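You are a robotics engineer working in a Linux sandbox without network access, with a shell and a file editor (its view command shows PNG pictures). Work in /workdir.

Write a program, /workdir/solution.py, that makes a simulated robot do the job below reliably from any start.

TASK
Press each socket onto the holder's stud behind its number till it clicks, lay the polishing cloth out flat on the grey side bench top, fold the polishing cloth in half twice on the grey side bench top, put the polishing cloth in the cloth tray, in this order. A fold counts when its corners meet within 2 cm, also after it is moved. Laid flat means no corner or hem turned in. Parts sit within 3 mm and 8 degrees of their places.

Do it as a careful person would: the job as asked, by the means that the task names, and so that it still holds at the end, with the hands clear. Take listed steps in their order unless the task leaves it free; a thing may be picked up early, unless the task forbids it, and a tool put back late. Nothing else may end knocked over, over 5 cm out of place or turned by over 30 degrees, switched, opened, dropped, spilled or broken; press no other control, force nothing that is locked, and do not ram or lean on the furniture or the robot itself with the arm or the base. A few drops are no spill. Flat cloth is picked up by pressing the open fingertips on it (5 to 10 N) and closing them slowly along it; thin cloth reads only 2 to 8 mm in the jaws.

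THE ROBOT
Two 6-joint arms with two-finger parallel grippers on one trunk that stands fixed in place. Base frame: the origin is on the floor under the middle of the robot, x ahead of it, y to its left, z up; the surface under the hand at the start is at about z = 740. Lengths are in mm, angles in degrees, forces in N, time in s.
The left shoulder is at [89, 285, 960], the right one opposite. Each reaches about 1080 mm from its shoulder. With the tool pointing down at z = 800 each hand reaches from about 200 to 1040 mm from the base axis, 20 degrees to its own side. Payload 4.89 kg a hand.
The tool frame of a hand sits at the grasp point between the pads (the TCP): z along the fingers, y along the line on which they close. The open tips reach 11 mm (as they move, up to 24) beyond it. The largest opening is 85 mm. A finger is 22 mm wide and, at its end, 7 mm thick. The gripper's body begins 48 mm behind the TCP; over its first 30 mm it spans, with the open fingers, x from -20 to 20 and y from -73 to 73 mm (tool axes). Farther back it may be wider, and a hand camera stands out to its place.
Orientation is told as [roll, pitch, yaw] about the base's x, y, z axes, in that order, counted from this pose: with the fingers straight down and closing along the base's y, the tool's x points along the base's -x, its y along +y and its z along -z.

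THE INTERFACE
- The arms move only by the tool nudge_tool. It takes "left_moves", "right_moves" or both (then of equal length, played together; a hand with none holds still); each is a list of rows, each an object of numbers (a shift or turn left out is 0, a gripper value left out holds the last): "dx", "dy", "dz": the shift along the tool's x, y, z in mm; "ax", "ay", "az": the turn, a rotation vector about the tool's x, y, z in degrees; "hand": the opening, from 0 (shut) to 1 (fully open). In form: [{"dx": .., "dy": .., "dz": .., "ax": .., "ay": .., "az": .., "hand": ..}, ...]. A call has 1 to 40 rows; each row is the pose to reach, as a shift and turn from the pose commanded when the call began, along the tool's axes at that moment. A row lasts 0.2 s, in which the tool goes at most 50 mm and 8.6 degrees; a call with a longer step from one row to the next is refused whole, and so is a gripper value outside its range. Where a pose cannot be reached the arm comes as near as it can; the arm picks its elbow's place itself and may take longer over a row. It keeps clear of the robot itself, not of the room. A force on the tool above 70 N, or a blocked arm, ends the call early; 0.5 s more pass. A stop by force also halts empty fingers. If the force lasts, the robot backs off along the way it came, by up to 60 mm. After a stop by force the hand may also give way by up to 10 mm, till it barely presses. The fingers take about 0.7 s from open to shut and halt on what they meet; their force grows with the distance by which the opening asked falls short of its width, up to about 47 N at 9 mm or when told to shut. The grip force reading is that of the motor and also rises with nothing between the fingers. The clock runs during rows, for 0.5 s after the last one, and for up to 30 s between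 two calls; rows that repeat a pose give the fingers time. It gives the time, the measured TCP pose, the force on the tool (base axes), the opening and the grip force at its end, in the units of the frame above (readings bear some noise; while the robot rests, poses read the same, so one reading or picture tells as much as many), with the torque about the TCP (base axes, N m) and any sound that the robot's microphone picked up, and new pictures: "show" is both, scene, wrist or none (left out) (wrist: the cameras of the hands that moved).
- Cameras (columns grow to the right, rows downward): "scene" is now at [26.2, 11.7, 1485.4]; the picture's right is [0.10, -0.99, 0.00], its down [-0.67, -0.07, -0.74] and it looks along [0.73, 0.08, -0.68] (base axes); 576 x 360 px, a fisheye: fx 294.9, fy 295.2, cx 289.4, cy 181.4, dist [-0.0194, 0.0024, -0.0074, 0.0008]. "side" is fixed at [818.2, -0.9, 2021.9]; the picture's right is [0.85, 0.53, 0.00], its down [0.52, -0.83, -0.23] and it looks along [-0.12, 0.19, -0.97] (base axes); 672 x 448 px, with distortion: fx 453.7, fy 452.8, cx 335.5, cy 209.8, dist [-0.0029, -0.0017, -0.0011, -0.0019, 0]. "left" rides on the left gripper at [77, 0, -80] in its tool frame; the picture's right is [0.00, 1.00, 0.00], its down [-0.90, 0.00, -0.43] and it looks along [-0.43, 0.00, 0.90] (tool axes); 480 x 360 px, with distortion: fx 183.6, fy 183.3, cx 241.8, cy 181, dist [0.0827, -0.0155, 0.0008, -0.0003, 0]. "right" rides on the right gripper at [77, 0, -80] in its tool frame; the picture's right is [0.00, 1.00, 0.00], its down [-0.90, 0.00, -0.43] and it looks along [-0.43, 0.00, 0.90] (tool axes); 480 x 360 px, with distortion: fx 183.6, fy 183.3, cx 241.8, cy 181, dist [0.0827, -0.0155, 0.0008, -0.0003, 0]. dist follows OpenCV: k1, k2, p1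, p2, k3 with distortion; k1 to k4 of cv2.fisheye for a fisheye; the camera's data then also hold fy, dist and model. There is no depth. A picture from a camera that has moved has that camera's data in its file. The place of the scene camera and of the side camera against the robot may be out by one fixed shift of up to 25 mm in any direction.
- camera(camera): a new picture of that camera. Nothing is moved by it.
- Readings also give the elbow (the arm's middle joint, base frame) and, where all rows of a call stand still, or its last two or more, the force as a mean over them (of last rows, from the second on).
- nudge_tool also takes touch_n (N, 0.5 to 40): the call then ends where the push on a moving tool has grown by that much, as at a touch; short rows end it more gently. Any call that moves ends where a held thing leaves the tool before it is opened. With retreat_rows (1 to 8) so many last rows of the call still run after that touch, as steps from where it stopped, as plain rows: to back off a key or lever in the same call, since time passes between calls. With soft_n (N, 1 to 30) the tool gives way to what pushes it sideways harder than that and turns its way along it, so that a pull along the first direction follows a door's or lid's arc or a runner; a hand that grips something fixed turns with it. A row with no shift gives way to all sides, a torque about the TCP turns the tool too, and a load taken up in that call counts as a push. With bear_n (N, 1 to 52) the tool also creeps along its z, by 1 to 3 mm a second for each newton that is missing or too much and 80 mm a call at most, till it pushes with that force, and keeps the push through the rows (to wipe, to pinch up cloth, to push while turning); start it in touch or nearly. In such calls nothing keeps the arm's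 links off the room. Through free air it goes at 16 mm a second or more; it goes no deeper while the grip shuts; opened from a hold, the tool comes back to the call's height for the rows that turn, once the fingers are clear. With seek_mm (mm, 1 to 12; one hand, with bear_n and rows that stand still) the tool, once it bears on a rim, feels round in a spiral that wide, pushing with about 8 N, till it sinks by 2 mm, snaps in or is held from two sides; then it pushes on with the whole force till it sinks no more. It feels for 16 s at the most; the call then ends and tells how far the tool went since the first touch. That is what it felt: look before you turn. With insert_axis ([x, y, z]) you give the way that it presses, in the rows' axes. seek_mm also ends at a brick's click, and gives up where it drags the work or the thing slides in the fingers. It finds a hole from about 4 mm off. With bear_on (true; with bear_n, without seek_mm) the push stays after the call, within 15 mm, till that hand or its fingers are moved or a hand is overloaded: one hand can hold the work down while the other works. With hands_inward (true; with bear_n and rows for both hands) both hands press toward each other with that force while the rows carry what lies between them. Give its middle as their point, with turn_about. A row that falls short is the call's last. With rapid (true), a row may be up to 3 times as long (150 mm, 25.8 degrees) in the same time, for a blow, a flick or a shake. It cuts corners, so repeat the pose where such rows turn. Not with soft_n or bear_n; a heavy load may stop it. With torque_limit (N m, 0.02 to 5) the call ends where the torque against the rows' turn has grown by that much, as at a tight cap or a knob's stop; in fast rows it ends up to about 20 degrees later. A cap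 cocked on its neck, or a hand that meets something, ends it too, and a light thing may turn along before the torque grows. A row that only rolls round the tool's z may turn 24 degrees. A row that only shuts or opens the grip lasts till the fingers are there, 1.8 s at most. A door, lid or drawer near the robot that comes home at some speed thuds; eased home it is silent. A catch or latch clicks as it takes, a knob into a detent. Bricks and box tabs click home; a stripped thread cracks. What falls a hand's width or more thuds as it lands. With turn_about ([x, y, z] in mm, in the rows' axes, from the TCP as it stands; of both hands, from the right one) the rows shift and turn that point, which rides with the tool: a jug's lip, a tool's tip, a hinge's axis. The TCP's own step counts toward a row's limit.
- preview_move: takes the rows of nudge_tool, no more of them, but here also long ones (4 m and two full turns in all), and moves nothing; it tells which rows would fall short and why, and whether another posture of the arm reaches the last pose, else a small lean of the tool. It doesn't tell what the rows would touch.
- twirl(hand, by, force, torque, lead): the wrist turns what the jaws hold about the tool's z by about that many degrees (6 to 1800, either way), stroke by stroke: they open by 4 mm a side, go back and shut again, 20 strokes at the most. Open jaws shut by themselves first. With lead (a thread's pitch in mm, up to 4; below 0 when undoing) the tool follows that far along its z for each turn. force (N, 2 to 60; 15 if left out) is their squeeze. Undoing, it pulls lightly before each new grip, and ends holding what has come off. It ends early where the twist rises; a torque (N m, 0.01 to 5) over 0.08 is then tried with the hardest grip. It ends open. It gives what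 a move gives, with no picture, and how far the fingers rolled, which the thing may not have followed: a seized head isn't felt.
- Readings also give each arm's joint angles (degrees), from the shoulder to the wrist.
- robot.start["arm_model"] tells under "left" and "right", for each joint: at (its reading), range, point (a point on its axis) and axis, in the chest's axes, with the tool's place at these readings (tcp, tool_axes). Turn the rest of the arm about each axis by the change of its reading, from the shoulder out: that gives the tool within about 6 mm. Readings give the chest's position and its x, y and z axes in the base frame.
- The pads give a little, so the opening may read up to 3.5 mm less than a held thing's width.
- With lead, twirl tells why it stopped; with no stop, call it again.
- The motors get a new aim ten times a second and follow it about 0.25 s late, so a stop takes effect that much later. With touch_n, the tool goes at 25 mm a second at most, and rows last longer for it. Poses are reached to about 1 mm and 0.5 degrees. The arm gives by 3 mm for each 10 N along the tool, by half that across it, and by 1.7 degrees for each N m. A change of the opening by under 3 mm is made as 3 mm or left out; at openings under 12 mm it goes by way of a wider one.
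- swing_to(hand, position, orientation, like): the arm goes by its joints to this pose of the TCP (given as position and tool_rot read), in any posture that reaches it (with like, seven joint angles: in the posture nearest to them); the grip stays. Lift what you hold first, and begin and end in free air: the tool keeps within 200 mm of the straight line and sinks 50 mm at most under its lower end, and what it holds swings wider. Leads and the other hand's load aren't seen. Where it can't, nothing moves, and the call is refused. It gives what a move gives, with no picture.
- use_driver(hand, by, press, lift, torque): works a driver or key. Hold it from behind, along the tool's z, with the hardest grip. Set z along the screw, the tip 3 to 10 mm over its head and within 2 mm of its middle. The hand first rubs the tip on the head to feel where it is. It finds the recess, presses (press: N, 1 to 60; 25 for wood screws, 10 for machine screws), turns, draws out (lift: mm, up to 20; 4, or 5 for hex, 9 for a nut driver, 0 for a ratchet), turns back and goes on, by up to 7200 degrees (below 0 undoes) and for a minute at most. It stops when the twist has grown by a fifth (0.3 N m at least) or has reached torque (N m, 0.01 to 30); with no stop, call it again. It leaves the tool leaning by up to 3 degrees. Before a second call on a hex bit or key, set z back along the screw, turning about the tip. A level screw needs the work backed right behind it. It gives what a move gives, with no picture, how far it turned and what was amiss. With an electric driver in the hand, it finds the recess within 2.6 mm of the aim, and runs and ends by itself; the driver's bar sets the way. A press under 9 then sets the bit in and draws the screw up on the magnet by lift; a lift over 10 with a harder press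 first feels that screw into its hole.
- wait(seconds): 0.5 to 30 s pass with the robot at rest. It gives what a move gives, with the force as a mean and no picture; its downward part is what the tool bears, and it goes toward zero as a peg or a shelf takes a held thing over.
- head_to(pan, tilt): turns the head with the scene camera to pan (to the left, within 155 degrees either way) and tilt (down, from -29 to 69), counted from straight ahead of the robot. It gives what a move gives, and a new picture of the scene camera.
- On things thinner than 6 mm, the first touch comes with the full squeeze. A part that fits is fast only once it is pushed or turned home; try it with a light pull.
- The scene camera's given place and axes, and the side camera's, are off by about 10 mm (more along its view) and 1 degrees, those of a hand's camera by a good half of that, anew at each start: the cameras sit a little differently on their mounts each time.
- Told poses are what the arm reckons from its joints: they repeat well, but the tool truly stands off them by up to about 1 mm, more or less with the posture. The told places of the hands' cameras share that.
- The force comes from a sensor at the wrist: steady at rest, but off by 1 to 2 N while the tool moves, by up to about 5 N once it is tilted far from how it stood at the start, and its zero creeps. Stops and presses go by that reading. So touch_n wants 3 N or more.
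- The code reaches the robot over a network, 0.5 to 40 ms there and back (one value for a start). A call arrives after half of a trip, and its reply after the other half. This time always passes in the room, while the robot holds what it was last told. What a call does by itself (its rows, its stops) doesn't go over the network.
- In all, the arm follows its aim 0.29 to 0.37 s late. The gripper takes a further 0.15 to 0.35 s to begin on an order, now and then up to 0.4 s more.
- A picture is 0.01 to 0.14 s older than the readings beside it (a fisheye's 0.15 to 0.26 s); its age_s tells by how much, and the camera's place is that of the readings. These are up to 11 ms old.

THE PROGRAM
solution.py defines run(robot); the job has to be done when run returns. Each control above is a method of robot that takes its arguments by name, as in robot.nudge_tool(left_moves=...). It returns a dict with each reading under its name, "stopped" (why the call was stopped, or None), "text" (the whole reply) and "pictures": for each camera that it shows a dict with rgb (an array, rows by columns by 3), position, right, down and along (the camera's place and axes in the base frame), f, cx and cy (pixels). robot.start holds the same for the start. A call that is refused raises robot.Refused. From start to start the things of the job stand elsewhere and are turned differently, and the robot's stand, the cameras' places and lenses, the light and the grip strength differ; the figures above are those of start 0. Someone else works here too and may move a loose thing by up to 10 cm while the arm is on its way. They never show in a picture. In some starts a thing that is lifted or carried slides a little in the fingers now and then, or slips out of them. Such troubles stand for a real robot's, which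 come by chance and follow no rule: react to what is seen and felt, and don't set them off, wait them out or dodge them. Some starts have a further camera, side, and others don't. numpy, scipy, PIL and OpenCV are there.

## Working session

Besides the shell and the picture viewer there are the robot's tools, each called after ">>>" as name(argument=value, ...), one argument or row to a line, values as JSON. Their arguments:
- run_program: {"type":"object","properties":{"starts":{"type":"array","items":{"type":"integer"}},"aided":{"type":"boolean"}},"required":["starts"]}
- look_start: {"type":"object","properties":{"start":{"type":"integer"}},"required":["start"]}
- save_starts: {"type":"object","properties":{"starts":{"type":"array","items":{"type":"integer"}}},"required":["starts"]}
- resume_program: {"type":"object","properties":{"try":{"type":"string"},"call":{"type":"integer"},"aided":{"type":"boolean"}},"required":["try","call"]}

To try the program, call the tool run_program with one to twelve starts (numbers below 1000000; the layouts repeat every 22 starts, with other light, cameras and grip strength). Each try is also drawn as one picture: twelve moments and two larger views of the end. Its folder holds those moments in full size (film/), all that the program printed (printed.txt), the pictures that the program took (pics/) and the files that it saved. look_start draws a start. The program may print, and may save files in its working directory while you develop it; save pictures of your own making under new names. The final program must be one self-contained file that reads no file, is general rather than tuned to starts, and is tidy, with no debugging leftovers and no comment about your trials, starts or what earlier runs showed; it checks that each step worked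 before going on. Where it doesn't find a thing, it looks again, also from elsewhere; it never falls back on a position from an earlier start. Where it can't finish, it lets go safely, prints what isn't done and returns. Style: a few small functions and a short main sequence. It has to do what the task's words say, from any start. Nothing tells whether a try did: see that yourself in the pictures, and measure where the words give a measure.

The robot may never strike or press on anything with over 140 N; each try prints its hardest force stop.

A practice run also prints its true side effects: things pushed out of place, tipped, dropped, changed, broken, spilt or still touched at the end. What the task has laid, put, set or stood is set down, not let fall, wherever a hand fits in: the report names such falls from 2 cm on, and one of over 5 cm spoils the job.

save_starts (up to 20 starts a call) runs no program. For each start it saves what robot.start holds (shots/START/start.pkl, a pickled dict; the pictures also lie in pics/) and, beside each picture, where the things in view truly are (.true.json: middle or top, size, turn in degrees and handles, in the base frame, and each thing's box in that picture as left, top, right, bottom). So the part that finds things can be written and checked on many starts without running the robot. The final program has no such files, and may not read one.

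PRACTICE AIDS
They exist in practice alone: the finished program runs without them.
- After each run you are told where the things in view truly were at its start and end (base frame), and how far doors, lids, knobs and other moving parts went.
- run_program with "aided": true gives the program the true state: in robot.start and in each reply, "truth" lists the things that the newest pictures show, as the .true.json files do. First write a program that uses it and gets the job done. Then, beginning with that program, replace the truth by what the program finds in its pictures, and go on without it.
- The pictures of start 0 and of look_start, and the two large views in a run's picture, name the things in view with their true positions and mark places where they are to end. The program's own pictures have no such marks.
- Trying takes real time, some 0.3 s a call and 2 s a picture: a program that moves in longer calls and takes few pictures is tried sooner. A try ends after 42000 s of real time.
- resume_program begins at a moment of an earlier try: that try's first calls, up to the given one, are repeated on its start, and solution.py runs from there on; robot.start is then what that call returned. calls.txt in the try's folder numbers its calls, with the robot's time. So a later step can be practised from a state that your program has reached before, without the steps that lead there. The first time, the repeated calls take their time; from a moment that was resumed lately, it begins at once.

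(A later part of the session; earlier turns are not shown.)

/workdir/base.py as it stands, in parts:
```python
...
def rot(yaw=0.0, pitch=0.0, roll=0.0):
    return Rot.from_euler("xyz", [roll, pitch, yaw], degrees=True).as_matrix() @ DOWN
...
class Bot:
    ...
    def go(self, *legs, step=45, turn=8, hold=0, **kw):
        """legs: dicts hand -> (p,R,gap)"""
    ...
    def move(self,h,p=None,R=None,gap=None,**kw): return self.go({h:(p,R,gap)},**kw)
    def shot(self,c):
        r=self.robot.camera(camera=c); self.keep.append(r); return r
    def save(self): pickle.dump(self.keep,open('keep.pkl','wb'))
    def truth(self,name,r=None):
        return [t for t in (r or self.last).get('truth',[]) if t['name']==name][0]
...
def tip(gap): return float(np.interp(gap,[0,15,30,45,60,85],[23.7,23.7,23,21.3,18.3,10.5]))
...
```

View /workdir/pics/a.png

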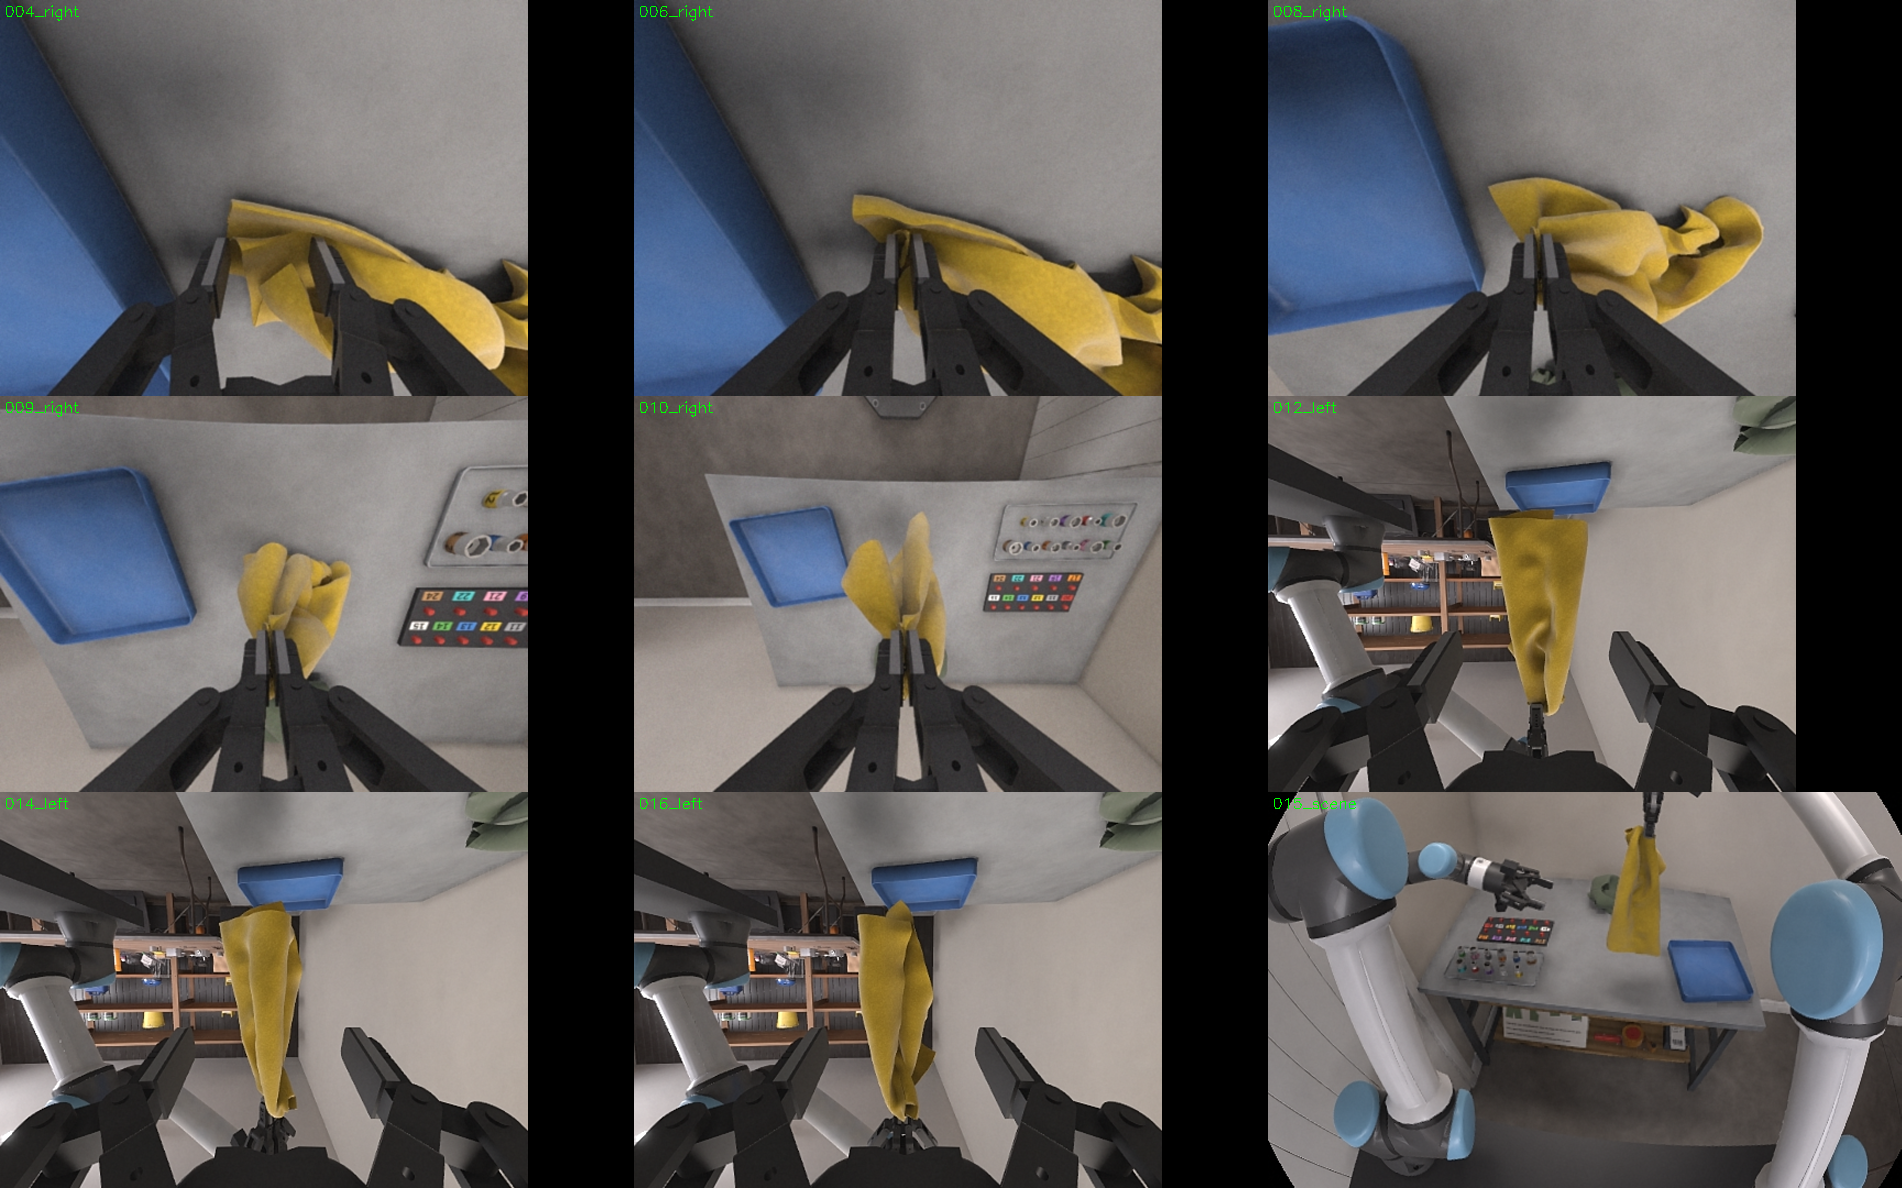

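```bash
cd /workdir; cat >> base.py <<'E'

import os,re
def start_no(): return int(re.search(r'start(\d+)',os.getcwd()).group(1))
def pinch(b,h,p,yaw,gap,force=7,n=10,z=750,show='wrist',roll=0):
    R=rot(yaw)@Rot.from_euler('x',roll,degrees=True).as_matrix()
    b.go({h:([p[0],p[1],830],R,gap)},{h:([p[0],p[1],z+tip(gap)],R,gap),'n':3})
    b.go({h:(None,None,gap),'n':3},bear_n=force,show=show)
    q=b.aim[h][0]
    b.go(*[{h:(q+R[:,0]*0.3*(i%2),None,g),'n':1} for i,g in enumerate(list(np.linspace(gap,0,n+1)[1:])+[0,0])],bear_n=force,show=show)
    return b.last[h+'_finger_gap']
def cl(b):
    c=b.truth('polishing cloth'); print('   CLOTH',np.array(c['own_corners']).astype(int).tolist(),c['lies_open'],c['top_z']); return np.array(c['own_corners'])
E
cat > solution.py <<'E'
import sys,os
sys.path.insert(0,'/workdir')
from base import *
def run(robot):
    b=Bot(robot); v=start_no()//22
    c=b.truth('polishing cloth'); m=np.array(c['centre']); c0=np.array(c['own_corners'][0])
    b.go({'right':([560,-300,1000],rot(0),None)})
    gap,inset,yaw,roll=[(60,40,0,0),(60,30,90,0),(45,32,0,0),(60,15,0,-5),(60,15,0,5),(70,45,0,0)][v]
    p=c0+np.array([-0.2,-1,0])*inset
    g=pinch(b,'left',p,yaw,gap,8,roll=roll)
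    b.move('left',[p[0],p[1],850],rot(yaw),show='wrist',step=20)
    cl(b)
    if b.last['left_finger_gap']<0.5: return
    b.go({'left':([m[0]-100,m[1]+60,1220],rot(0),None),'right':([m[0]-100,m[1]-220,950],rot(90,-70),None)},show='both',step=30,hold=3)
    cl(b)
    for y in (-60,60):
        b.move('left',None,rot(y),hold=3,show='scene'); b.shot('right');cl(b)
    b.go({'right':([560,-300,1000],rot(0),None),'left':([m[0]-50,m[1]-130,1160],rot(0),None)})
    b.go({'left':([m[0]-50,m[1]-100,1080],None,None)},{'left':([m[0]-50,m[1]+150,830],None,None)},{'left':([m[0]-50,m[1]+220,775],None,None)},step=25)
    b.move('left',gap=50,hold=2)
    b.move('left',[m[0]-50,m[1]+220,860])
    b.move('left',[m[0],m[1]+20,1000],gap=85,show='both');cl(b)
    b.save()
E
```

```text
(no output)
```

>>> run_program(
  starts=[4,26,48,70,92,114],
  aided=true,
)

```text
start 4: the program ran to its end; ended at 42 s after 15 calls; force stops 0; side effects: none; picture: runs/006_start4/film.png
truly, at the start (base frame, mm): ten millimetre socket middle [620.0, 449.0, 763.0], turned -90.0 degrees; eleven millimetre socket middle [680.0, 425.0, 763.0], turned -53.0 degrees; twelve millimetre socket middle [620.0, 303.0, 763.0], turned -16.0 degrees; thirteen millimetre socket middle [680.0, 328.0, 763.0], turned 21.0 degrees; fourteen millimetre socket middle [680.0, 522.0, 763.0], turned 58.0 degrees; fifteen millimetre socket middle [620.0, 352.0, 763.0], turned 95.0 degrees; seventeen millimetre socket middle [680.0, 376.0, 763.0], turned 132.0 degrees; nineteen millimetre socket middle [620.0, 400.0, 763.0], turned 169.0 degrees; twenty-one millimetre socket middle [680.0, 473.0, 763.0], turned -154.0 degrees; twenty-two millimetre socket middle [620.0, 497.0, 763.0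], turned -117.0 degrees; twenty-four millimetre socket middle [680.0, 279.0, 763.0], turned -80.0 degrees; polishing cloth middle [750.0, 8.0, 760.0], its own corners [[759.0, 138.0, 741.0], [740.0, 18.0, 741.0], [692.0, -115.0, 741.0], [739.0, -96.0, 752.0]], 20% lying open; grey side bench top top [863.0, 95.0, 740.0], turned -90.0 degrees; cloth tray inside top [718.0, -279.0, 744.0], turned -80.0 degrees; draining pan middle [650.0, 400.0, 746.0], turned -90.0 degrees; socket holder middle [820.0, 375.0, 751.0], turned -90.0 degrees
truly, at the end (base frame, mm): ten millimetre socket middle [620.0, 449.0, 763.0], turned -90.0 degrees; eleven millimetre socket middle [680.0, 425.0, 763.0], turned -53.0 degrees; twelve millimetre socket middle [620.0, 304.0, 763.0], turned -16.0 degrees; thirteen millimetre socket middle [680.0, 328.0, 763.0], turned 21.0 degrees; fourteen millimetre socket middle [680.0, 522.0, 763.0], turned 58.0 degrees; fifteen millimetre socket middle [620.0, 352.0, 763.0], turned 95.0 degrees; seventeen millimetre socket middle [680.0, 376.0, 763.0], turned 132.0 degrees; nineteen millimetre socket middle [620.0, 401.0, 763.0], turned 169.0 degrees; twenty-one millimetre socket middle [680.0, 473.0, 763.0], turned -154.0 degrees; twenty-two millimetre socket middle [620.0, 498.0, 763.0], turned -117.0 degrees; twenty-four millimetre socket middle [680.0, 280.0, 763.0], turned -80.0 degrees; polishing cloth middle [718.0, 106.0, 755.0], its own corners [[680.0, 226.0, 741.0], [670.0, 87.0, 741.0], [712.0, -53.0, 743.0], [710.0, 111.0, 741.0]], 27% lying open; grey side bench top top [863.0, 95.0, 740.0], turned -90.0 degrees; cloth tray inside top [718.0, -279.0, 744.0], turned -80.0 degrees; cloth tray middle [718.0, -279.0, 757.0], turned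 -80.0 degrees; green work shorts middle [1051.0, 34.0, 770.0], its own corners (two of the hem, then the upper outer ends) [[1002.0, 43.0, 741.0], [1006.0, -68.0, 741.0], [1124.0, -89.0, 744.0], [1148.0, 52.0, 743.0]], the middle of its top edge [1074.0, -46.0, 741.0], 19% lying open
t=1.5 r p=[559.7, -300.0, 1000.5] r=[0.2, 0.0, 0.0] F=[0.2, 0.3, 0.4] gap=85.0 gf=0.0 stop=None 1.3s aim=[ 560. -300. 1000.] 
t=4.3 l p=[750.8, 98.3, 769.0] r=[-0.1, 0.1, -0.1] F=[0.4, 0.3, 2.4] gap=60.5 gf=0.0 stop=None 3.6s aim=[751.   98.  768.3] 
t=5.6 l p=[750.7, 98.3, 765.2] r=[-0.1, 0.1, -0.1] F=[1.1, 1.0, 2.0] gap=60.5 gf=0.8 stop=None 4.0s aim=[751.   98.  768.3] 
t=14.8 l p=[751.3, 97.4, 769.1] r=[-0.4, -0.3, -0.2] F=[1.4, -0.9, 8.3] gap=9.0 gf=15.2 stop=None 38.6s aim=[750.4  98.3 765.2] 
t=16.5 l p=[750.4, 98.1, 846.0] r=[0.6, 0.4, 0.4] F=[0.1, -0.1, -0.6] gap=7.4 gf=11.5 stop=None 7.0s aim=[751.  98. 850.] 
   CLOTH [[762, 120, 799], [746, 35, 741], [689, -108, 741], [765, -89, 743]] 0.18 859.0
t=20.5 l p=[649.1, 70.3, 1219.8] r=[0.0, 0.1, -0.1] F=[0.4, 0.0, -0.7] gap=7.4 gf=11.3 stop=None 15.9s aim=[ 650.   68. 1220.] 
t=20.5 r p=[650.2, -211.8, 951.0] r=[0.3, -69.9, 89.4] F=[-3.9, -2.6, -0.1] gap=85.0 gf=0.1 stop=None 15.9s aim=[ 650. -212.  950.] 
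   CLOTH [[655, 90, 1168], [620, 79, 1013], [668, 46, 836], [635, 120, 1001]] 0.08 1231.0
t=23.4 l p=[649.6, 69.9, 1219.7] r=[0.1, -0.5, -60.0] F=[0.3, 0.2, -0.3] gap=7.0 gf=10.0 stop=None 10.2s aim=[ 650.   68. 1220.] 
   CLOTH [[668, 77, 1166], [641, 101, 1011], [640, 46, 834], [677, 106, 1000]] 0.08 1231.0
t=27.7 l p=[649.5, 69.9, 1219.5] r=[-0.4, 0.3, 59.7] F=[-0.2, 0.0, 0.0] gap=5.9 gf=4.8 stop=None 15.1s aim=[ 650.   68. 1220.] 
   CLOTH [[631, 81, 1164], [624, 49, 1008], [673, 69, 831], [605, 80, 995]] 0.08 1231.0
t=30.7 l p=[684.1, -65.4, 1176.3] r=[-0.5, -0.3, 17.0] F=[0.1, 0.7, -0.6] gap=5.9 gf=4.8 stop=None 8.7s aim=[ 700. -122. 1160.] 
t=30.7 r p=[579.1, -281.5, 990.1] r=[10.0, -13.2, 15.7] F=[-0.2, -0.2, -0.2] gap=85.0 gf=0.1 stop=None 8.7s aim=[ 560. -300. 1000.] 
t=36.2 l p=[699.3, 228.3, 777.5] r=[-0.8, -0.3, 17.1] F=[-0.1, -1.9, 3.8] gap=6.6 gf=7.6 stop=None 15.8s aim=[700. 228. 775.] 
t=38.9 l p=[699.3, 228.8, 777.8] r=[-0.9, -0.3, 17.1] F=[0.2, 0.2, -0.2] gap=50.3 gf=0.1 stop=None 14.2s aim=[700. 228. 775.] 
t=40.0 l p=[698.8, 227.9, 860.6] r=[-0.4, -0.4, 17.1] F=[0.9, 0.3, 0.0] gap=50.3 gf=0.1 stop=None 3.0s aim=[700. 228. 860.] 
t=42.0 l p=[749.0, 28.4, 1000.5] r=[-0.3, -0.4, 17.1] F=[0.6, 0.6, 0.2] gap=85.0 gf=0.1 stop=None 2.1s aim=[ 750.   28. 1000.] 
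   CLOTH [[680, 226, 741], [670, 87, 741], [712, -53, 743], [710, 111, 741]] 0.27 785.0

start 26: the program ran to its end; ended at 40 s after 15 calls; force stops 0; side effects: none; picture: runs/006_start26/film.png
truly, at the start (base frame, mm): ten millimetre socket middle [620.0, 449.0, 763.0], turned -90.0 degrees; eleven millimetre socket middle [680.0, 425.0, 763.0], turned -53.0 degrees; twelve millimetre socket middle [620.0, 303.0, 763.0], turned -16.0 degrees; thirteen millimetre socket middle [680.0, 328.0, 763.0], turned 21.0 degrees; fourteen millimetre socket middle [680.0, 522.0, 763.0], turned 58.0 degrees; fifteen millimetre socket middle [620.0, 352.0, 763.0], turned 95.0 degrees; seventeen millimetre socket middle [680.0, 376.0, 763.0], turned 132.0 degrees; nineteen millimetre socket middle [620.0, 400.0, 763.0], turned 169.0 degrees; twenty-one millimetre socket middle [680.0, 473.0, 763.0], turned -154.0 degrees; twenty-two millimetre socket middle [620.0, 497.0, 763.0], turned -117.0 degrees; twenty-four millimetre socket middle [680.0, 279.0, 763.0], turned -80.0 degrees; polishing cloth middle [750.0, 8.0, 760.0], its own corners [[759.0, 138.0, 741.0], [740.0, 18.0, 741.0], [692.0, -115.0, 741.0], [739.0, -96.0, 752.0]], 20% lying open; grey side bench top top [863.0, 95.0, 740.0], turned -90.0 degrees; cloth tray inside top [718.0, -279.0, 744.0], turned -80.0 degrees; draining pan middle [650.0, 400.0, 746.0], turned -90.0 degrees; socket holder middle [820.0, 375.0, 751.0], turned -90.0 degrees
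truly, at the end (base frame, mm): ten millimetre socket middle [620.0, 449.0, 763.0], turned -90.0 degrees; eleven millimetre socket middle [680.0, 425.0, 763.0], turned -53.0 degrees; twelve millimetre socket middle [620.0, 304.0, 763.0], turned -16.0 degrees; thirteen millimetre socket middle [680.0, 328.0, 763.0], turned 21.0 degrees; fourteen millimetre socket middle [680.0, 522.0, 763.0], turned 58.0 degrees; fifteen millimetre socket middle [620.0, 352.0, 763.0], turned 95.0 degrees; seventeen millimetre socket middle [680.0, 376.0, 763.0], turned 132.0 degrees; nineteen millimetre socket middle [620.0, 401.0, 763.0], turned 169.0 degrees; twenty-one millimetre socket middle [680.0, 473.0, 763.0], turned -154.0 degrees; twenty-two millimetre socket middle [620.0, 498.0, 763.0], turned -117.0 degrees; twenty-four millimetre socket middle [680.0, 280.0, 763.0], turned -80.0 degrees; polishing cloth middle [665.0, 77.0, 753.0], its own corners [[742.0, 259.0, 751.0], [741.0, 34.0, 744.0], [666.0, -51.0, 745.0], [682.0, -13.0, 756.0]], 28% lying open; grey side bench top top [863.0, 95.0, 740.0], turned -90.0 degrees; cloth tray inside top [718.0, -279.0, 744.0], turned -80.0 degrees; cloth tray middle [718.0, -279.0, 757.0], turned -80.0 degrees; green work shorts middle [1051.0, 34.0, 770.0], its own corners (two of the hem, then the upper outer ends) [[1002.0, 43.0, 741.0], [1006.0, -68.0, 741.0], [1124.0, -89.0, 744.0], [1148.0, 52.0, 743.0]], the middle of its top edge [1074.0, -46.0, 741.0], 19% lying open
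t=1.7 r p=[559.6, -300.3, 999.6] r=[0.2, -0.1, 0.0] F=[-0.3, -0.5, -0.2] gap=85.2 gf=0.0 stop=None 1.1s aim=[ 560. -300. 1000.] 
t=5.4 l p=[752.8, 108.3, 768.8] r=[0.1, 0.0, 90.1] F=[0.1, 0.4, 0.2] gap=60.4 gf=0.1 stop=None 3.2s aim=[753.  108.  768.3] 
t=6.7 l p=[753.1, 108.5, 761.2] r=[0.2, 0.1, 90.1] F=[-0.1, 0.9, 5.1] gap=60.4 gf=0.9 stop=None 4.4s aim=[753.  108.  768.3] 
t=13.8 l p=[753.5, 108.2, 766.6] r=[-0.3, 0.0, 90.3] F=[0.0, 0.8, 8.0] gap=4.0 gf=49.9 stop=None 27.3s aim=[753.1 108.2 761.2] 
t=15.5 l p=[753.1, 108.3, 845.7] r=[0.2, 0.0, 89.8] F=[0.2, 0.2, -0.6] gap=2.8 gf=49.6 stop=None 8.0s aim=[753. 108. 850.] 
   CLOTH [[746, 160, 820], [736, 26, 741], [691, -115, 741], [746, -93, 743]] 0.18 864.0
t=19.6 l p=[650.0, 68.1, 1220.1] r=[-0.1, 0.1, 0.2] F=[0.4, 0.5, 0.4] gap=2.4 gf=49.6 stop=None 18.1s aim=[ 650.   68. 1220.] 
t=19.6 r p=[650.4, -211.8, 950.3] r=[0.0, -70.0, 90.0] F=[1.1, -0.6, -0.3] gap=85.2 gf=0.0 stop=None 18.1s aim=[ 650. -212.  950.] 
   CLOTH [[704, 76, 1195], [645, 106, 1019], [611, 110, 867], [643, 25, 1008]] 0.1 1236.0
t=22.5 l p=[650.1, 68.2, 1220.4] r=[-0.1, -0.1, -59.8] F=[-0.2, 0.5, -0.2] gap=2.4 gf=50.1 stop=None 11.7s aim=[ 650.   68. 1220.] 
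   CLOTH [[685, 25, 1196], [676, 77, 1014], [660, 123, 865], [621, 47, 1007]] 0.1 1234.0
t=26.9 l p=[650.3, 68.1, 1220.2] r=[-0.1, 0.0, 59.8] F=[0.1, 0.7, -0.6] gap=2.4 gf=50.1 stop=None 17.7s aim=[ 650.   68. 1220.] 
   CLOTH [[669, 119, 1196], [631, 89, 1015], [599, 66, 864], [683, 37, 1005]] 0.11 1233.0
t=29.6 l p=[683.6, -60.4, 1179.3] r=[-0.2, -0.3, 19.3] F=[0.0, -0.1, -1.0] gap=2.4 gf=49.6 stop=None 8.6s aim=[ 700. -122. 1160.] 
t=29.6 r p=[585.5, -275.5, 986.2] r=[12.3, -18.0, 20.4] F=[0.0, -0.6, 0.7] gap=85.2 gf=0.0 stop=None 8.6s aim=[ 560. -300. 1000.] 
t=35.1 l p=[698.1, 227.8, 774.0] r=[-0.1, -0.2, 19.4] F=[-0.4, 0.1, -0.1] gap=2.4 gf=50.1 stop=None 19.4s aim=[700. 228. 775.] 
t=37.2 l p=[698.0, 227.6, 774.1] r=[-0.1, -0.2, 19.4] F=[0.2, 0.0, 0.9] gap=50.4 gf=0.1 stop=None 5.0s aim=[700. 228. 775.] 
t=38.3 l p=[698.2, 227.9, 858.8] r=[-0.1, -0.2, 19.4] F=[0.0, 0.9, -0.2] gap=50.4 gf=0.0 stop=None 0.6s aim=[700. 228. 860.] 
t=40.2 l p=[748.6, 27.3, 998.2] r=[0.0, -0.2, 19.4] F=[0.3, 0.2, -0.2] gap=85.2 gf=0.0 stop=None 2.1s aim=[ 750.   28. 1000.] 
   CLOTH [[742, 259, 751], [741, 34, 744], [666, -51, 745], [682, -13, 756]] 0.28 782.0

start 48: the program ran to its end; ended at 37 s after 15 calls; force stops 0; side effects: none; picture: runs/006_start48/film.png
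truly, at the start (base frame, mm): ten millimetre socket middle [620.0, 449.0, 763.0], turned -90.0 degrees; eleven millimetre socket middle [680.0, 425.0, 763.0], turned -53.0 degrees; twelve millimetre socket middle [620.0, 303.0, 763.0], turned -16.0 degrees; thirteen millimetre socket middle [680.0, 328.0, 763.0], turned 21.0 degrees; fourteen millimetre socket middle [680.0, 522.0, 763.0], turned 58.0 degrees; fifteen millimetre socket middle [620.0, 352.0, 763.0], turned 95.0 degrees; seventeen millimetre socket middle [680.0, 376.0, 763.0], turned 132.0 degrees; nineteen millimetre socket middle [620.0, 400.0, 763.0], turned 169.0 degrees; twenty-one millimetre socket middle [680.0, 473.0, 763.0], turned -154.0 degrees; twenty-two millimetre socket middle [620.0, 497.0, 763.0], turned -117.0 degrees; twenty-four millimetre socket middle [680.0, 279.0, 763.0], turned -80.0 degrees; polishing cloth middle [750.0, 8.0, 760.0], its own corners [[759.0, 138.0, 741.0], [740.0, 18.0, 741.0], [692.0, -115.0, 741.0], [739.0, -96.0, 752.0]], 20% lying open; grey side bench top top [863.0, 95.0, 740.0], turned -90.0 degrees; cloth tray inside top [718.0, -279.0, 744.0], turned -80.0 degrees; draining pan middle [650.0, 400.0, 746.0], turned -90.0 degrees; cloth tray middle [718.0, -279.0, 757.0], turned -80.0 degrees
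truly, at the end (base frame, mm): ten millimetre socket middle [620.0, 449.0, 763.0], turned -90.0 degrees; eleven millimetre socket middle [680.0, 425.0, 763.0], turned -53.0 degrees; twelve millimetre socket middle [620.0, 304.0, 763.0], turned -16.0 degrees; thirteen millimetre socket middle [680.0, 328.0, 763.0], turned 21.0 degrees; fourteen millimetre socket middle [680.0, 522.0, 763.0], turned 58.0 degrees; fifteen millimetre socket middle [620.0, 352.0, 763.0], turned 95.0 degrees; seventeen millimetre socket middle [680.0, 376.0, 763.0], turned 132.0 degrees; nineteen millimetre socket middle [620.0, 401.0, 763.0], turned 169.0 degrees; twenty-one millimetre socket middle [680.0, 473.0, 763.0], turned -154.0 degrees; twenty-two millimetre socket middle [620.0, 498.0, 763.0], turned -117.0 degrees; twenty-four millimetre socket middle [680.0, 280.0, 763.0], turned -80.0 degrees; polishing cloth middle [680.0, 52.0, 750.0], its own corners [[701.0, 243.0, 752.0], [675.0, -12.0, 741.0], [600.0, -106.0, 741.0], [765.0, 29.0, 741.0]], 38% lying open; grey side bench top top [863.0, 95.0, 740.0], turned -90.0 degrees; cloth tray inside top [718.0, -279.0, 744.0], turned -80.0 degrees; cloth tray middle [718.0, -279.0, 757.0], turned -80.0 degrees; green work shorts middle [1051.0, 34.0, 770.0], its own corners (two of the hem, then the upper outer ends) [[1002.0, 43.0, 741.0], [1006.0, -68.0, 741.0], [1124.0, -89.0, 744.0], [1148.0, 52.0, 743.0]], the middle of its top edge [1074.0, -46.0, 741.0], 19% lying open
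t=1.5 r p=[559.7, -299.8, 1000.1] r=[0.2, 0.0, 0.0] F=[0.2, 0.3, -0.5] gap=85.2 gf=0.2 stop=None 1.0s aim=[ 560. -300. 1000.] 
t=4.5 l p=[752.6, 106.9, 771.5] r=[0.0, 0.0, 0.0] F=[0.0, 0.1, 2.7] gap=45.2 gf=0.1 stop=None 3.8s aim=[752.6 106.  771.3] 
t=5.8 l p=[752.9, 107.0, 769.2] r=[-0.1, -0.1, 0.0] F=[-0.4, 0.2, 4.5] gap=45.6 gf=0.4 stop=None 4.8s aim=[752.6 106.  771.3] 
t=11.1 l p=[752.4, 106.1, 769.6] r=[0.0, -0.2, 0.2] F=[0.3, 0.1, 8.5] gap=1.6 gf=48.7 stop=None 17.9s aim=[752.6 107.  769.2] 
t=12.7 l p=[752.4, 106.1, 846.4] r=[0.1, 0.4, -0.2] F=[0.2, -0.5, -1.1] gap=1.6 gf=48.5 stop=None 6.5s aim=[752.6 106.  850. ] 
   CLOTH [[755, 134, 811], [747, 22, 741], [690, -107, 741], [761, -90, 745]] 0.2 834.0
t=16.8 l p=[651.4, 68.5, 1216.7] r=[0.1, 0.4, -0.2] F=[0.0, -0.2, -0.4] gap=1.6 gf=49.0 stop=None 10.7s aim=[ 650.   68. 1220.] 
t=16.8 r p=[650.2, -211.3, 950.1] r=[0.3, -70.2, 89.8] F=[-0.8, 0.1, -1.3] gap=85.2 gf=0.0 stop=None 10.7s aim=[ 650. -212.  950.] 
   CLOTH [[650, 93, 1176], [622, 110, 925], [575, 61, 799], [651, 113, 933]] 0.11 1204.0
t=19.6 l p=[651.5, 68.3, 1216.3] r=[-0.2, 0.3, -60.0] F=[-0.1, -0.1, -0.4] gap=1.6 gf=48.9 stop=None 7.3s aim=[ 650.   68. 1220.] 
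   CLOTH [[673, 84, 1173], [677, 102, 925], [619, 134, 799], [684, 70, 930]] 0.11 1203.0
t=23.9 l p=[651.3, 68.4, 1216.2] r=[-0.2, 0.1, 59.9] F=[0.1, -0.2, 0.0] gap=1.6 gf=49.2 stop=None 10.7s aim=[ 651.5   68.3 1216.3] 
   CLOTH [[625, 80, 1177], [606, 68, 923], [621, 1, 799], [612, 95, 932]] 0.11 1202.0
t=26.8 l p=[683.7, -66.5, 1175.3] r=[-0.6, -0.1, 17.1] F=[0.0, -0.2, 0.1] gap=1.6 gf=49.1 stop=None 7.0s aim=[ 700. -122. 1160.] 
t=26.8 r p=[579.1, -280.7, 989.6] r=[9.9, -13.1, 15.6] F=[-0.4, 0.4, 0.3] gap=85.2 gf=0.0 stop=None 7.0s aim=[ 560. -300. 1000.] 
t=32.0 l p=[702.0, 229.8, 776.4] r=[-0.3, -0.3, 16.8] F=[-0.1, -0.8, 1.2] gap=1.6 gf=48.9 stop=None 13.3s aim=[700. 228. 775.] 
t=34.1 l p=[701.9, 229.7, 776.5] r=[-0.3, -0.3, 16.9] F=[0.1, -0.3, 0.2] gap=50.0 gf=0.0 stop=None 7.0s aim=[700. 228. 775.] 
t=35.1 l p=[701.4, 229.6, 861.1] r=[-0.3, -0.3, 16.9] F=[-0.3, -0.6, 0.0] gap=50.0 gf=0.0 stop=None 2.6s aim=[700. 228. 860.] 
t=37.0 l p=[750.6, 27.8, 1000.3] r=[-0.2, -0.3, 16.9] F=[-0.1, 0.3, 0.2] gap=84.8 gf=0.2 stop=None 2.2s aim=[ 750.   28. 1000.] 
   CLOTH [[701, 243, 752], [675, -12, 741], [600, -106, 741], [765, 29, 741]] 0.38 781.0

start 70: the program ran to its end; ended at 13 s after 5 calls; force stops 0; side effects: none; picture: runs/006_start70/film.png
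truly, at the start (base frame, mm): ten millimetre socket middle [620.0, 449.0, 763.0], turned -90.0 degrees; eleven millimetre socket middle [680.0, 425.0, 763.0], turned -53.0 degrees; twelve millimetre socket middle [620.0, 303.0, 763.0], turned -16.0 degrees; thirteen millimetre socket middle [680.0, 328.0, 763.0], turned 21.0 degrees; fourteen millimetre socket middle [680.0, 522.0, 763.0], turned 58.0 degrees; fifteen millimetre socket middle [620.0, 352.0, 763.0], turned 95.0 degrees; seventeen millimetre socket middle [680.0, 376.0, 763.0], turned 132.0 degrees; nineteen millimetre socket middle [620.0, 400.0, 763.0], turned 169.0 degrees; twenty-one millimetre socket middle [680.0, 473.0, 763.0], turned -154.0 degrees; twenty-two millimetre socket middle [620.0, 497.0, 763.0], turned -117.0 degrees; twenty-four millimetre socket middle [680.0, 279.0, 763.0], turned -80.0 degrees; polishing cloth middle [750.0, 8.0, 760.0], its own corners [[759.0, 138.0, 741.0], [740.0, 18.0, 741.0], [692.0, -115.0, 741.0], [739.0, -96.0, 752.0]], 20% lying open; grey side bench top top [863.0, 95.0, 740.0], turned -90.0 degrees; cloth tray inside top [718.0, -279.0, 744.0], turned -80.0 degrees; cloth tray middle [718.0, -279.0, 757.0], turned -80.0 degrees; draining pan middle [650.0, 400.0, 746.0], turned -90.0 degrees
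truly, at the end (base frame, mm): ten millimetre socket middle [620.0, 449.0, 763.0], turned -90.0 degrees; eleven millimetre socket middle [680.0, 425.0, 763.0], turned -53.0 degrees; twelve millimetre socket middle [620.0, 303.0, 763.0], turned -16.0 degrees; thirteen millimetre socket middle [680.0, 328.0, 763.0], turned 21.0 degrees; fourteen millimetre socket middle [680.0, 522.0, 763.0], turned 58.0 degrees; fifteen millimetre socket middle [620.0, 352.0, 763.0], turned 95.0 degrees; seventeen millimetre socket middle [680.0, 376.0, 763.0], turned 132.0 degrees; nineteen millimetre socket middle [620.0, 400.0, 763.0], turned 169.0 degrees; twenty-one millimetre socket middle [680.0, 473.0, 763.0], turned -154.0 degrees; twenty-two millimetre socket middle [620.0, 497.0, 763.0], turned -117.0 degrees; twenty-four millimetre socket middle [680.0, 279.0, 763.0], turned -80.0 degrees; polishing cloth middle [750.0, 28.0, 756.0], its own corners [[750.0, 176.0, 741.0], [739.0, 38.0, 741.0], [693.0, -103.0, 741.0], [758.0, -80.0, 744.0]], 22% lying open; grey side bench top top [863.0, 95.0, 740.0], turned -90.0 degrees; cloth tray inside top [718.0, -279.0, 744.0], turned -80.0 degrees; socket holder middle [820.0, 375.0, 751.0], turned -90.0 degrees; cloth tray middle [718.0, -279.0, 757.0], turned -80.0 degrees
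t=1.7 r p=[559.4, -299.8, 999.6] r=[0.2, 0.0, 0.0] F=[0.2, 0.0, -0.2] gap=85.3 gf=0.1 stop=None 1.1s aim=[ 560. -300. 1000.] 
t=5.2 l p=[755.9, 123.5, 768.4] r=[4.9, 0.2, 0.1] F=[-0.6, 0.7, 1.7] gap=60.5 gf=0.4 stop=None 3.9s aim=[756.  123.  768.3] 
t=6.4 l p=[756.0, 123.5, 766.3] r=[4.7, 0.1, 0.1] F=[-0.3, -0.6, 4.7] gap=60.5 gf=1.4 stop=None 4.4s aim=[756.  123.  768.3] 
t=11.1 l p=[755.9, 122.3, 768.5] r=[4.9, -0.3, -0.2] F=[-0.1, -1.5, 6.9] gap=0.0 gf=36.7 stop=None 12.5s aim=[755.7 123.5 766.3] 
t=12.8 l p=[755.8, 124.3, 846.0] r=[0.1, 0.5, 0.2] F=[-0.1, -0.1, -0.7] gap=0.0 gf=36.2 stop=None 4.1s aim=[756. 123. 850.] 
   CLOTH [[750, 176, 741], [739, 38, 741], [693, -103, 741], [758, -80, 744]] 0.22 804.0

start 92: the program ran to its end; ended at 38 s after 15 calls; force stops 0; side effects: none; picture: runs/006_start92/film.png
truly, at the start (base frame, mm): ten millimetre socket middle [620.0, 449.0, 763.0], turned -90.0 degrees; eleven millimetre socket middle [680.0, 425.0, 763.0], turned -53.0 degrees; twelve millimetre socket middle [620.0, 303.0, 763.0], turned -16.0 degrees; thirteen millimetre socket middle [680.0, 328.0, 763.0], turned 21.0 degrees; fourteen millimetre socket middle [680.0, 522.0, 763.0], turned 58.0 degrees; fifteen millimetre socket middle [620.0, 352.0, 763.0], turned 95.0 degrees; seventeen millimetre socket middle [680.0, 376.0, 763.0], turned 132.0 degrees; nineteen millimetre socket middle [620.0, 400.0, 763.0], turned 169.0 degrees; twenty-one millimetre socket middle [680.0, 473.0, 763.0], turned -154.0 degrees; twenty-two millimetre socket middle [620.0, 497.0, 763.0], turned -117.0 degrees; twenty-four millimetre socket middle [680.0, 279.0, 763.0], turned -80.0 degrees; polishing cloth middle [750.0, 8.0, 760.0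], its own corners [[759.0, 138.0, 741.0], [740.0, 18.0, 741.0], [692.0, -115.0, 741.0], [739.0, -96.0, 752.0]], 20% lying open; grey side bench top top [863.0, 95.0, 740.0], turned -90.0 degrees; cloth tray inside top [718.0, -279.0, 744.0], turned -80.0 degrees; draining pan middle [650.0, 400.0, 746.0], turned -90.0 degrees; cloth tray middle [718.0, -279.0, 757.0], turned -80.0 degrees
truly, at the end (base frame, mm): ten millimetre socket middle [620.0, 449.0, 763.0], turned -90.0 degrees; eleven millimetre socket middle [680.0, 425.0, 763.0], turned -53.0 degrees; twelve millimetre socket middle [620.0, 304.0, 763.0], turned -16.0 degrees; thirteen millimetre socket middle [680.0, 328.0, 763.0], turned 21.0 degrees; fourteen millimetre socket middle [680.0, 522.0, 763.0], turned 58.0 degrees; fifteen millimetre socket middle [620.0, 352.0, 763.0], turned 95.0 degrees; seventeen millimetre socket middle [680.0, 376.0, 763.0], turned 132.0 degrees; nineteen millimetre socket middle [620.0, 401.0, 763.0], turned 169.0 degrees; twenty-one millimetre socket middle [680.0, 473.0, 763.0], turned -154.0 degrees; twenty-two millimetre socket middle [620.0, 498.0, 763.0], turned -117.0 degrees; twenty-four millimetre socket middle [680.0, 280.0, 763.0], turned -80.0 degrees; polishing cloth middle [702.0, 63.0, 753.0], its own corners [[701.0, 201.0, 765.0], [715.0, -58.0, 764.0], [697.0, 23.0, 741.0], [703.0, 28.0, 759.0]], 33% lying open; grey side bench top top [863.0, 95.0, 740.0], turned -90.0 degrees; cloth tray inside top [718.0, -279.0, 744.0], turned -80.0 degrees; cloth tray middle [718.0, -279.0, 757.0], turned -80.0 degrees; green work shorts middle [1051.0, 34.0, 770.0], its own corners (two of the hem, then the upper outer ends) [[1002.0, 43.0, 741.0], [1006.0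, -68.0, 741.0], [1124.0, -89.0, 744.0], [1148.0, 52.0, 743.0]], the middle of its top edge [1074.0, -46.0, 741.0], 19% lying open
t=1.7 r p=[560.0, -300.1, 999.9] r=[0.2, -0.1, 0.0] F=[-0.1, 0.2, 0.1] gap=85.1 gf=0.0 stop=None 1.1s aim=[ 560. -300. 1000.] 
t=4.6 l p=[756.1, 123.4, 768.5] r=[-5.2, -0.1, 0.0] F=[0.3, 0.2, 1.0] gap=60.5 gf=0.1 stop=None 3.3s aim=[756.  123.  768.3] 
t=5.9 l p=[755.9, 123.2, 764.2] r=[-5.2, -0.1, -0.1] F=[0.0, -0.1, 0.6] gap=60.5 gf=0.2 stop=None 4.0s aim=[756.  123.  768.3] 
t=12.2 l p=[756.4, 121.6, 767.7] r=[-5.1, -0.3, -0.1] F=[0.5, -2.0, 8.3] gap=2.3 gf=40.7 stop=None 19.8s aim=[755.6 123.2 764.2] 
t=13.9 l p=[756.0, 123.9, 846.7] r=[0.2, 0.1, 0.0] F=[0.1, -0.4, -0.4] gap=2.1 gf=40.7 stop=None 6.2s aim=[756. 123. 850.] 
   CLOTH [[744, 135, 817], [741, 31, 741], [691, -103, 741], [760, -83, 745]] 0.2 843.0
t=18.0 l p=[651.9, 68.5, 1216.7] r=[0.2, 0.2, 0.0] F=[0.5, 0.5, 0.2] gap=2.1 gf=40.3 stop=None 11.8s aim=[ 650.   68. 1220.] 
t=18.0 r p=[650.2, -211.9, 950.2] r=[-0.2, -70.1, 89.9] F=[-3.5, -0.9, 1.8] gap=85.1 gf=0.2 stop=None 11.8s aim=[ 650. -212.  950.] 
   CLOTH [[624, 82, 1189], [666, -1, 917], [659, 79, 786], [655, 107, 956]] 0.12 1213.0
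t=20.9 l p=[652.1, 68.4, 1217.0] r=[-0.2, 0.4, -59.6] F=[0.6, -1.3, -0.3] gap=2.1 gf=41.0 stop=None 8.3s aim=[ 650.   68. 1220.] 
   CLOTH [[646, 97, 1187], [597, 21, 918], [663, 70, 785], [681, 95, 955]] 0.12 1214.0
t=25.2 l p=[651.9, 68.4, 1216.7] r=[0.5, 0.0, 60.2] F=[0.4, -0.4, -0.3] gap=2.1 gf=41.1 stop=None 14.4s aim=[ 650.   68. 1220.] 
   CLOTH [[626, 50, 1190], [718, 42, 917], [647, 78, 785], [619, 82, 955]] 0.12 1213.0
t=27.9 l p=[685.1, -60.3, 1174.6] r=[-0.2, 0.1, 19.1] F=[-0.3, 0.9, -0.3] gap=2.1 gf=41.1 stop=None 7.9s aim=[ 700. -122. 1160.] 
t=27.9 r p=[585.8, -275.2, 986.0] r=[12.5, -18.0, 20.4] F=[-0.4, 0.2, 0.2] gap=85.1 gf=0.1 stop=None 7.9s aim=[ 560. -300. 1000.] 
t=33.4 l p=[698.8, 229.2, 775.7] r=[0.1, 0.1, 19.3] F=[-0.2, -0.8, 0.3] gap=2.1 gf=41.0 stop=None 16.1s aim=[700. 228. 775.] 
t=35.3 l p=[698.7, 229.1, 775.7] r=[0.1, 0.1, 19.3] F=[0.0, -0.6, -0.2] gap=49.9 gf=0.0 stop=None 5.3s aim=[700. 228. 775.] 
t=36.4 l p=[699.2, 229.2, 860.9] r=[0.1, 0.0, 19.3] F=[0.2, -0.3, 0.0] gap=49.9 gf=0.0 stop=None 2.0s aim=[700. 228. 860.] 
t=38.3 l p=[749.3, 28.6, 1000.2] r=[0.3, 0.0, 19.3] F=[0.9, -0.5, 0.3] gap=85.1 gf=0.0 stop=None 2.4s aim=[ 750.   28. 1000.] 
   CLOTH [[701, 201, 765], [715, -58, 764], [697, 23, 741], [703, 28, 759]] 0.33 794.0

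start 114: the program ran to its end; ended at 37 s after 15 calls; force stops 0; side effects: none; picture: runs/006_start114/film.png
truly, at the start (base frame, mm): ten millimetre socket middle [620.0, 449.0, 763.0], turned -90.0 degrees; eleven millimetre socket middle [680.0, 425.0, 763.0], turned -53.0 degrees; twelve millimetre socket middle [620.0, 303.0, 763.0], turned -16.0 degrees; thirteen millimetre socket middle [680.0, 328.0, 763.0], turned 21.0 degrees; fourteen millimetre socket middle [680.0, 522.0, 763.0], turned 58.0 degrees; fifteen millimetre socket middle [620.0, 352.0, 763.0], turned 95.0 degrees; seventeen millimetre socket middle [680.0, 376.0, 763.0], turned 132.0 degrees; nineteen millimetre socket middle [620.0, 400.0, 763.0], turned 169.0 degrees; twenty-one millimetre socket middle [680.0, 473.0, 763.0], turned -154.0 degrees; twenty-two millimetre socket middle [620.0, 497.0, 763.0], turned -117.0 degrees; twenty-four millimetre socket middle [680.0, 279.0, 763.0], turned -80.0 degrees; polishing cloth middle [750.0, 8.0, 760.0], its own corners [[759.0, 138.0, 741.0], [740.0, 18.0, 741.0], [692.0, -115.0, 741.0], [739.0, -96.0, 752.0]], 20% lying open; grey side bench top top [863.0, 95.0, 740.0], turned -90.0 degrees; cloth tray inside top [718.0, -279.0, 744.0], turned -80.0 degrees; draining pan middle [650.0, 400.0, 746.0], turned -90.0 degrees; socket holder middle [820.0, 375.0, 751.0], turned -90.0 degrees
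truly, at the end (base frame, mm): ten millimetre socket middle [620.0, 449.0, 763.0], turned -90.0 degrees; eleven millimetre socket middle [680.0, 425.0, 763.0], turned -53.0 degrees; twelve millimetre socket middle [620.0, 304.0, 763.0], turned -16.0 degrees; thirteen millimetre socket middle [680.0, 328.0, 763.0], turned 21.0 degrees; fourteen millimetre socket middle [680.0, 522.0, 763.0], turned 58.0 degrees; fifteen millimetre socket middle [620.0, 352.0, 763.0], turned 95.0 degrees; seventeen millimetre socket middle [680.0, 376.0, 763.0], turned 132.0 degrees; nineteen millimetre socket middle [620.0, 401.0, 763.0], turned 169.0 degrees; twenty-one millimetre socket middle [680.0, 473.0, 763.0], turned -154.0 degrees; twenty-two millimetre socket middle [620.0, 498.0, 763.0], turned -117.0 degrees; twenty-four millimetre socket middle [680.0, 280.0, 763.0], turned -80.0 degrees; polishing cloth middle [711.0, 133.0, 753.0], its own corners [[708.0, 229.0, 741.0], [629.0, 125.0, 741.0], [734.0, -64.0, 751.0], [770.0, 43.0, 741.0]], 32% lying open; grey side bench top top [863.0, 95.0, 740.0], turned -90.0 degrees; cloth tray inside top [718.0, -279.0, 744.0], turned -80.0 degrees; cloth tray middle [718.0, -279.0, 757.0], turned -80.0 degrees; green work shorts middle [1051.0, 34.0, 770.0], its own corners (two of the hem, then the upper outer ends) [[1002.0, 43.0, 741.0], [1006.0, -68.0, 741.0], [1124.0, -89.0, 744.0], [1148.0, 52.0, 743.0]], the middle of its top edge [1074.0, -46.0, 741.0], 19% lying open
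t=1.8 r p=[560.0, -300.1, 1000.2] r=[0.3, -0.1, -0.1] F=[-0.2, 0.7, 0.5] gap=85.0 gf=0.1 stop=None 1.2s aim=[ 560. -300. 1000.] 
t=4.8 l p=[750.5, 93.4, 765.4] r=[-0.1, 0.0, -0.1] F=[0.0, 0.0, 2.0] gap=70.6 gf=0.5 stop=None 4.0s aim=[750.   93.  765.2] 
t=6.1 l p=[750.5, 92.8, 763.5] r=[-0.4, -0.2, -0.1] F=[0.2, 0.0, 5.3] gap=71.0 gf=1.9 stop=None 4.0s aim=[750.   93.  765.2] 
t=10.3 l p=[751.0, 92.8, 772.8] r=[-0.1, -0.5, 0.1] F=[0.7, -1.0, 8.6] gap=6.6 gf=29.4 stop=None 21.8s aim=[750.2  92.8 763.5] 
t=11.7 l p=[749.4, 93.9, 844.8] r=[0.2, 0.5, 0.1] F=[0.3, 0.0, -0.2] gap=6.2 gf=26.5 stop=None 7.8s aim=[750.  93. 850.] 
   CLOTH [[765, 96, 812], [741, 47, 741], [692, -96, 741], [776, -70, 743]] 0.17 860.0
t=15.7 l p=[650.0, 69.2, 1220.1] r=[-0.2, 0.0, -0.3] F=[0.8, 0.2, -0.3] gap=6.2 gf=26.4 stop=None 20.2s aim=[ 650.   68. 1220.] 
t=15.7 r p=[649.9, -211.7, 950.4] r=[-0.4, -70.0, 90.1] F=[0.3, 1.9, -2.9] gap=85.0 gf=0.1 stop=None 20.2s aim=[ 650. -212.  950.] 
   CLOTH [[667, 71, 1187], [620, 54, 1072], [641, 39, 912], [717, 22, 1042]] 0.09 1236.0
t=18.5 l p=[650.0, 69.3, 1220.2] r=[-0.1, 0.1, -60.1] F=[0.6, 0.9, 0.0] gap=6.2 gf=26.3 stop=None 15.7s aim=[ 650.   68. 1220.] 
   CLOTH [[660, 55, 1187], [619, 99, 1075], [629, 73, 911], [640, -13, 1040]] 0.09 1236.0
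t=22.8 l p=[650.1, 69.4, 1220.8] r=[0.0, 0.1, 59.8] F=[0.7, 0.1, -0.2] gap=5.9 gf=24.9 stop=None 20.7s aim=[ 650.   68. 1220.] 
   CLOTH [[656, 83, 1186], [649, 21, 1068], [682, 91, 896], [726, 87, 1025]] 0.08 1236.0
t=25.7 l p=[683.5, -62.4, 1178.3] r=[-0.3, -0.1, 18.4] F=[1.3, 0.6, 0.5] gap=5.5 gf=42.7 stop=None 14.9s aim=[ 700. -122. 1160.] 
t=25.7 r p=[585.8, -274.5, 986.2] r=[12.6, -18.0, 20.4] F=[-0.3, 1.6, -0.7] gap=85.0 gf=0.0 stop=None 14.9s aim=[ 560. -300. 1000.] 
t=31.1 l p=[700.7, 228.8, 775.6] r=[-0.5, -0.1, 18.3] F=[0.5, -0.5, 2.9] gap=5.5 gf=43.1 stop=None 21.8s aim=[700. 228. 775.] 
t=33.0 l p=[700.1, 228.2, 774.8] r=[-0.4, -0.1, 18.4] F=[0.6, -0.3, 0.4] gap=50.3 gf=0.1 stop=None 9.6s aim=[700. 228. 775.] 
t=34.0 l p=[699.5, 228.2, 859.5] r=[-0.4, -0.1, 18.5] F=[1.2, 0.5, -0.3] gap=50.3 gf=0.1 stop=None 3.6s aim=[700. 228. 860.] 
t=36.6 l p=[750.4, 29.6, 1000.0] r=[-0.4, -0.1, 18.5] F=[0.5, 0.3, 0.1] gap=85.0 gf=0.0 stop=None 2.6s aim=[ 750.   28. 1000.] 
   CLOTH [[708, 229, 741], [629, 125, 741], [734, -64, 751], [770, 43, 741]] 0.32 786.0
```

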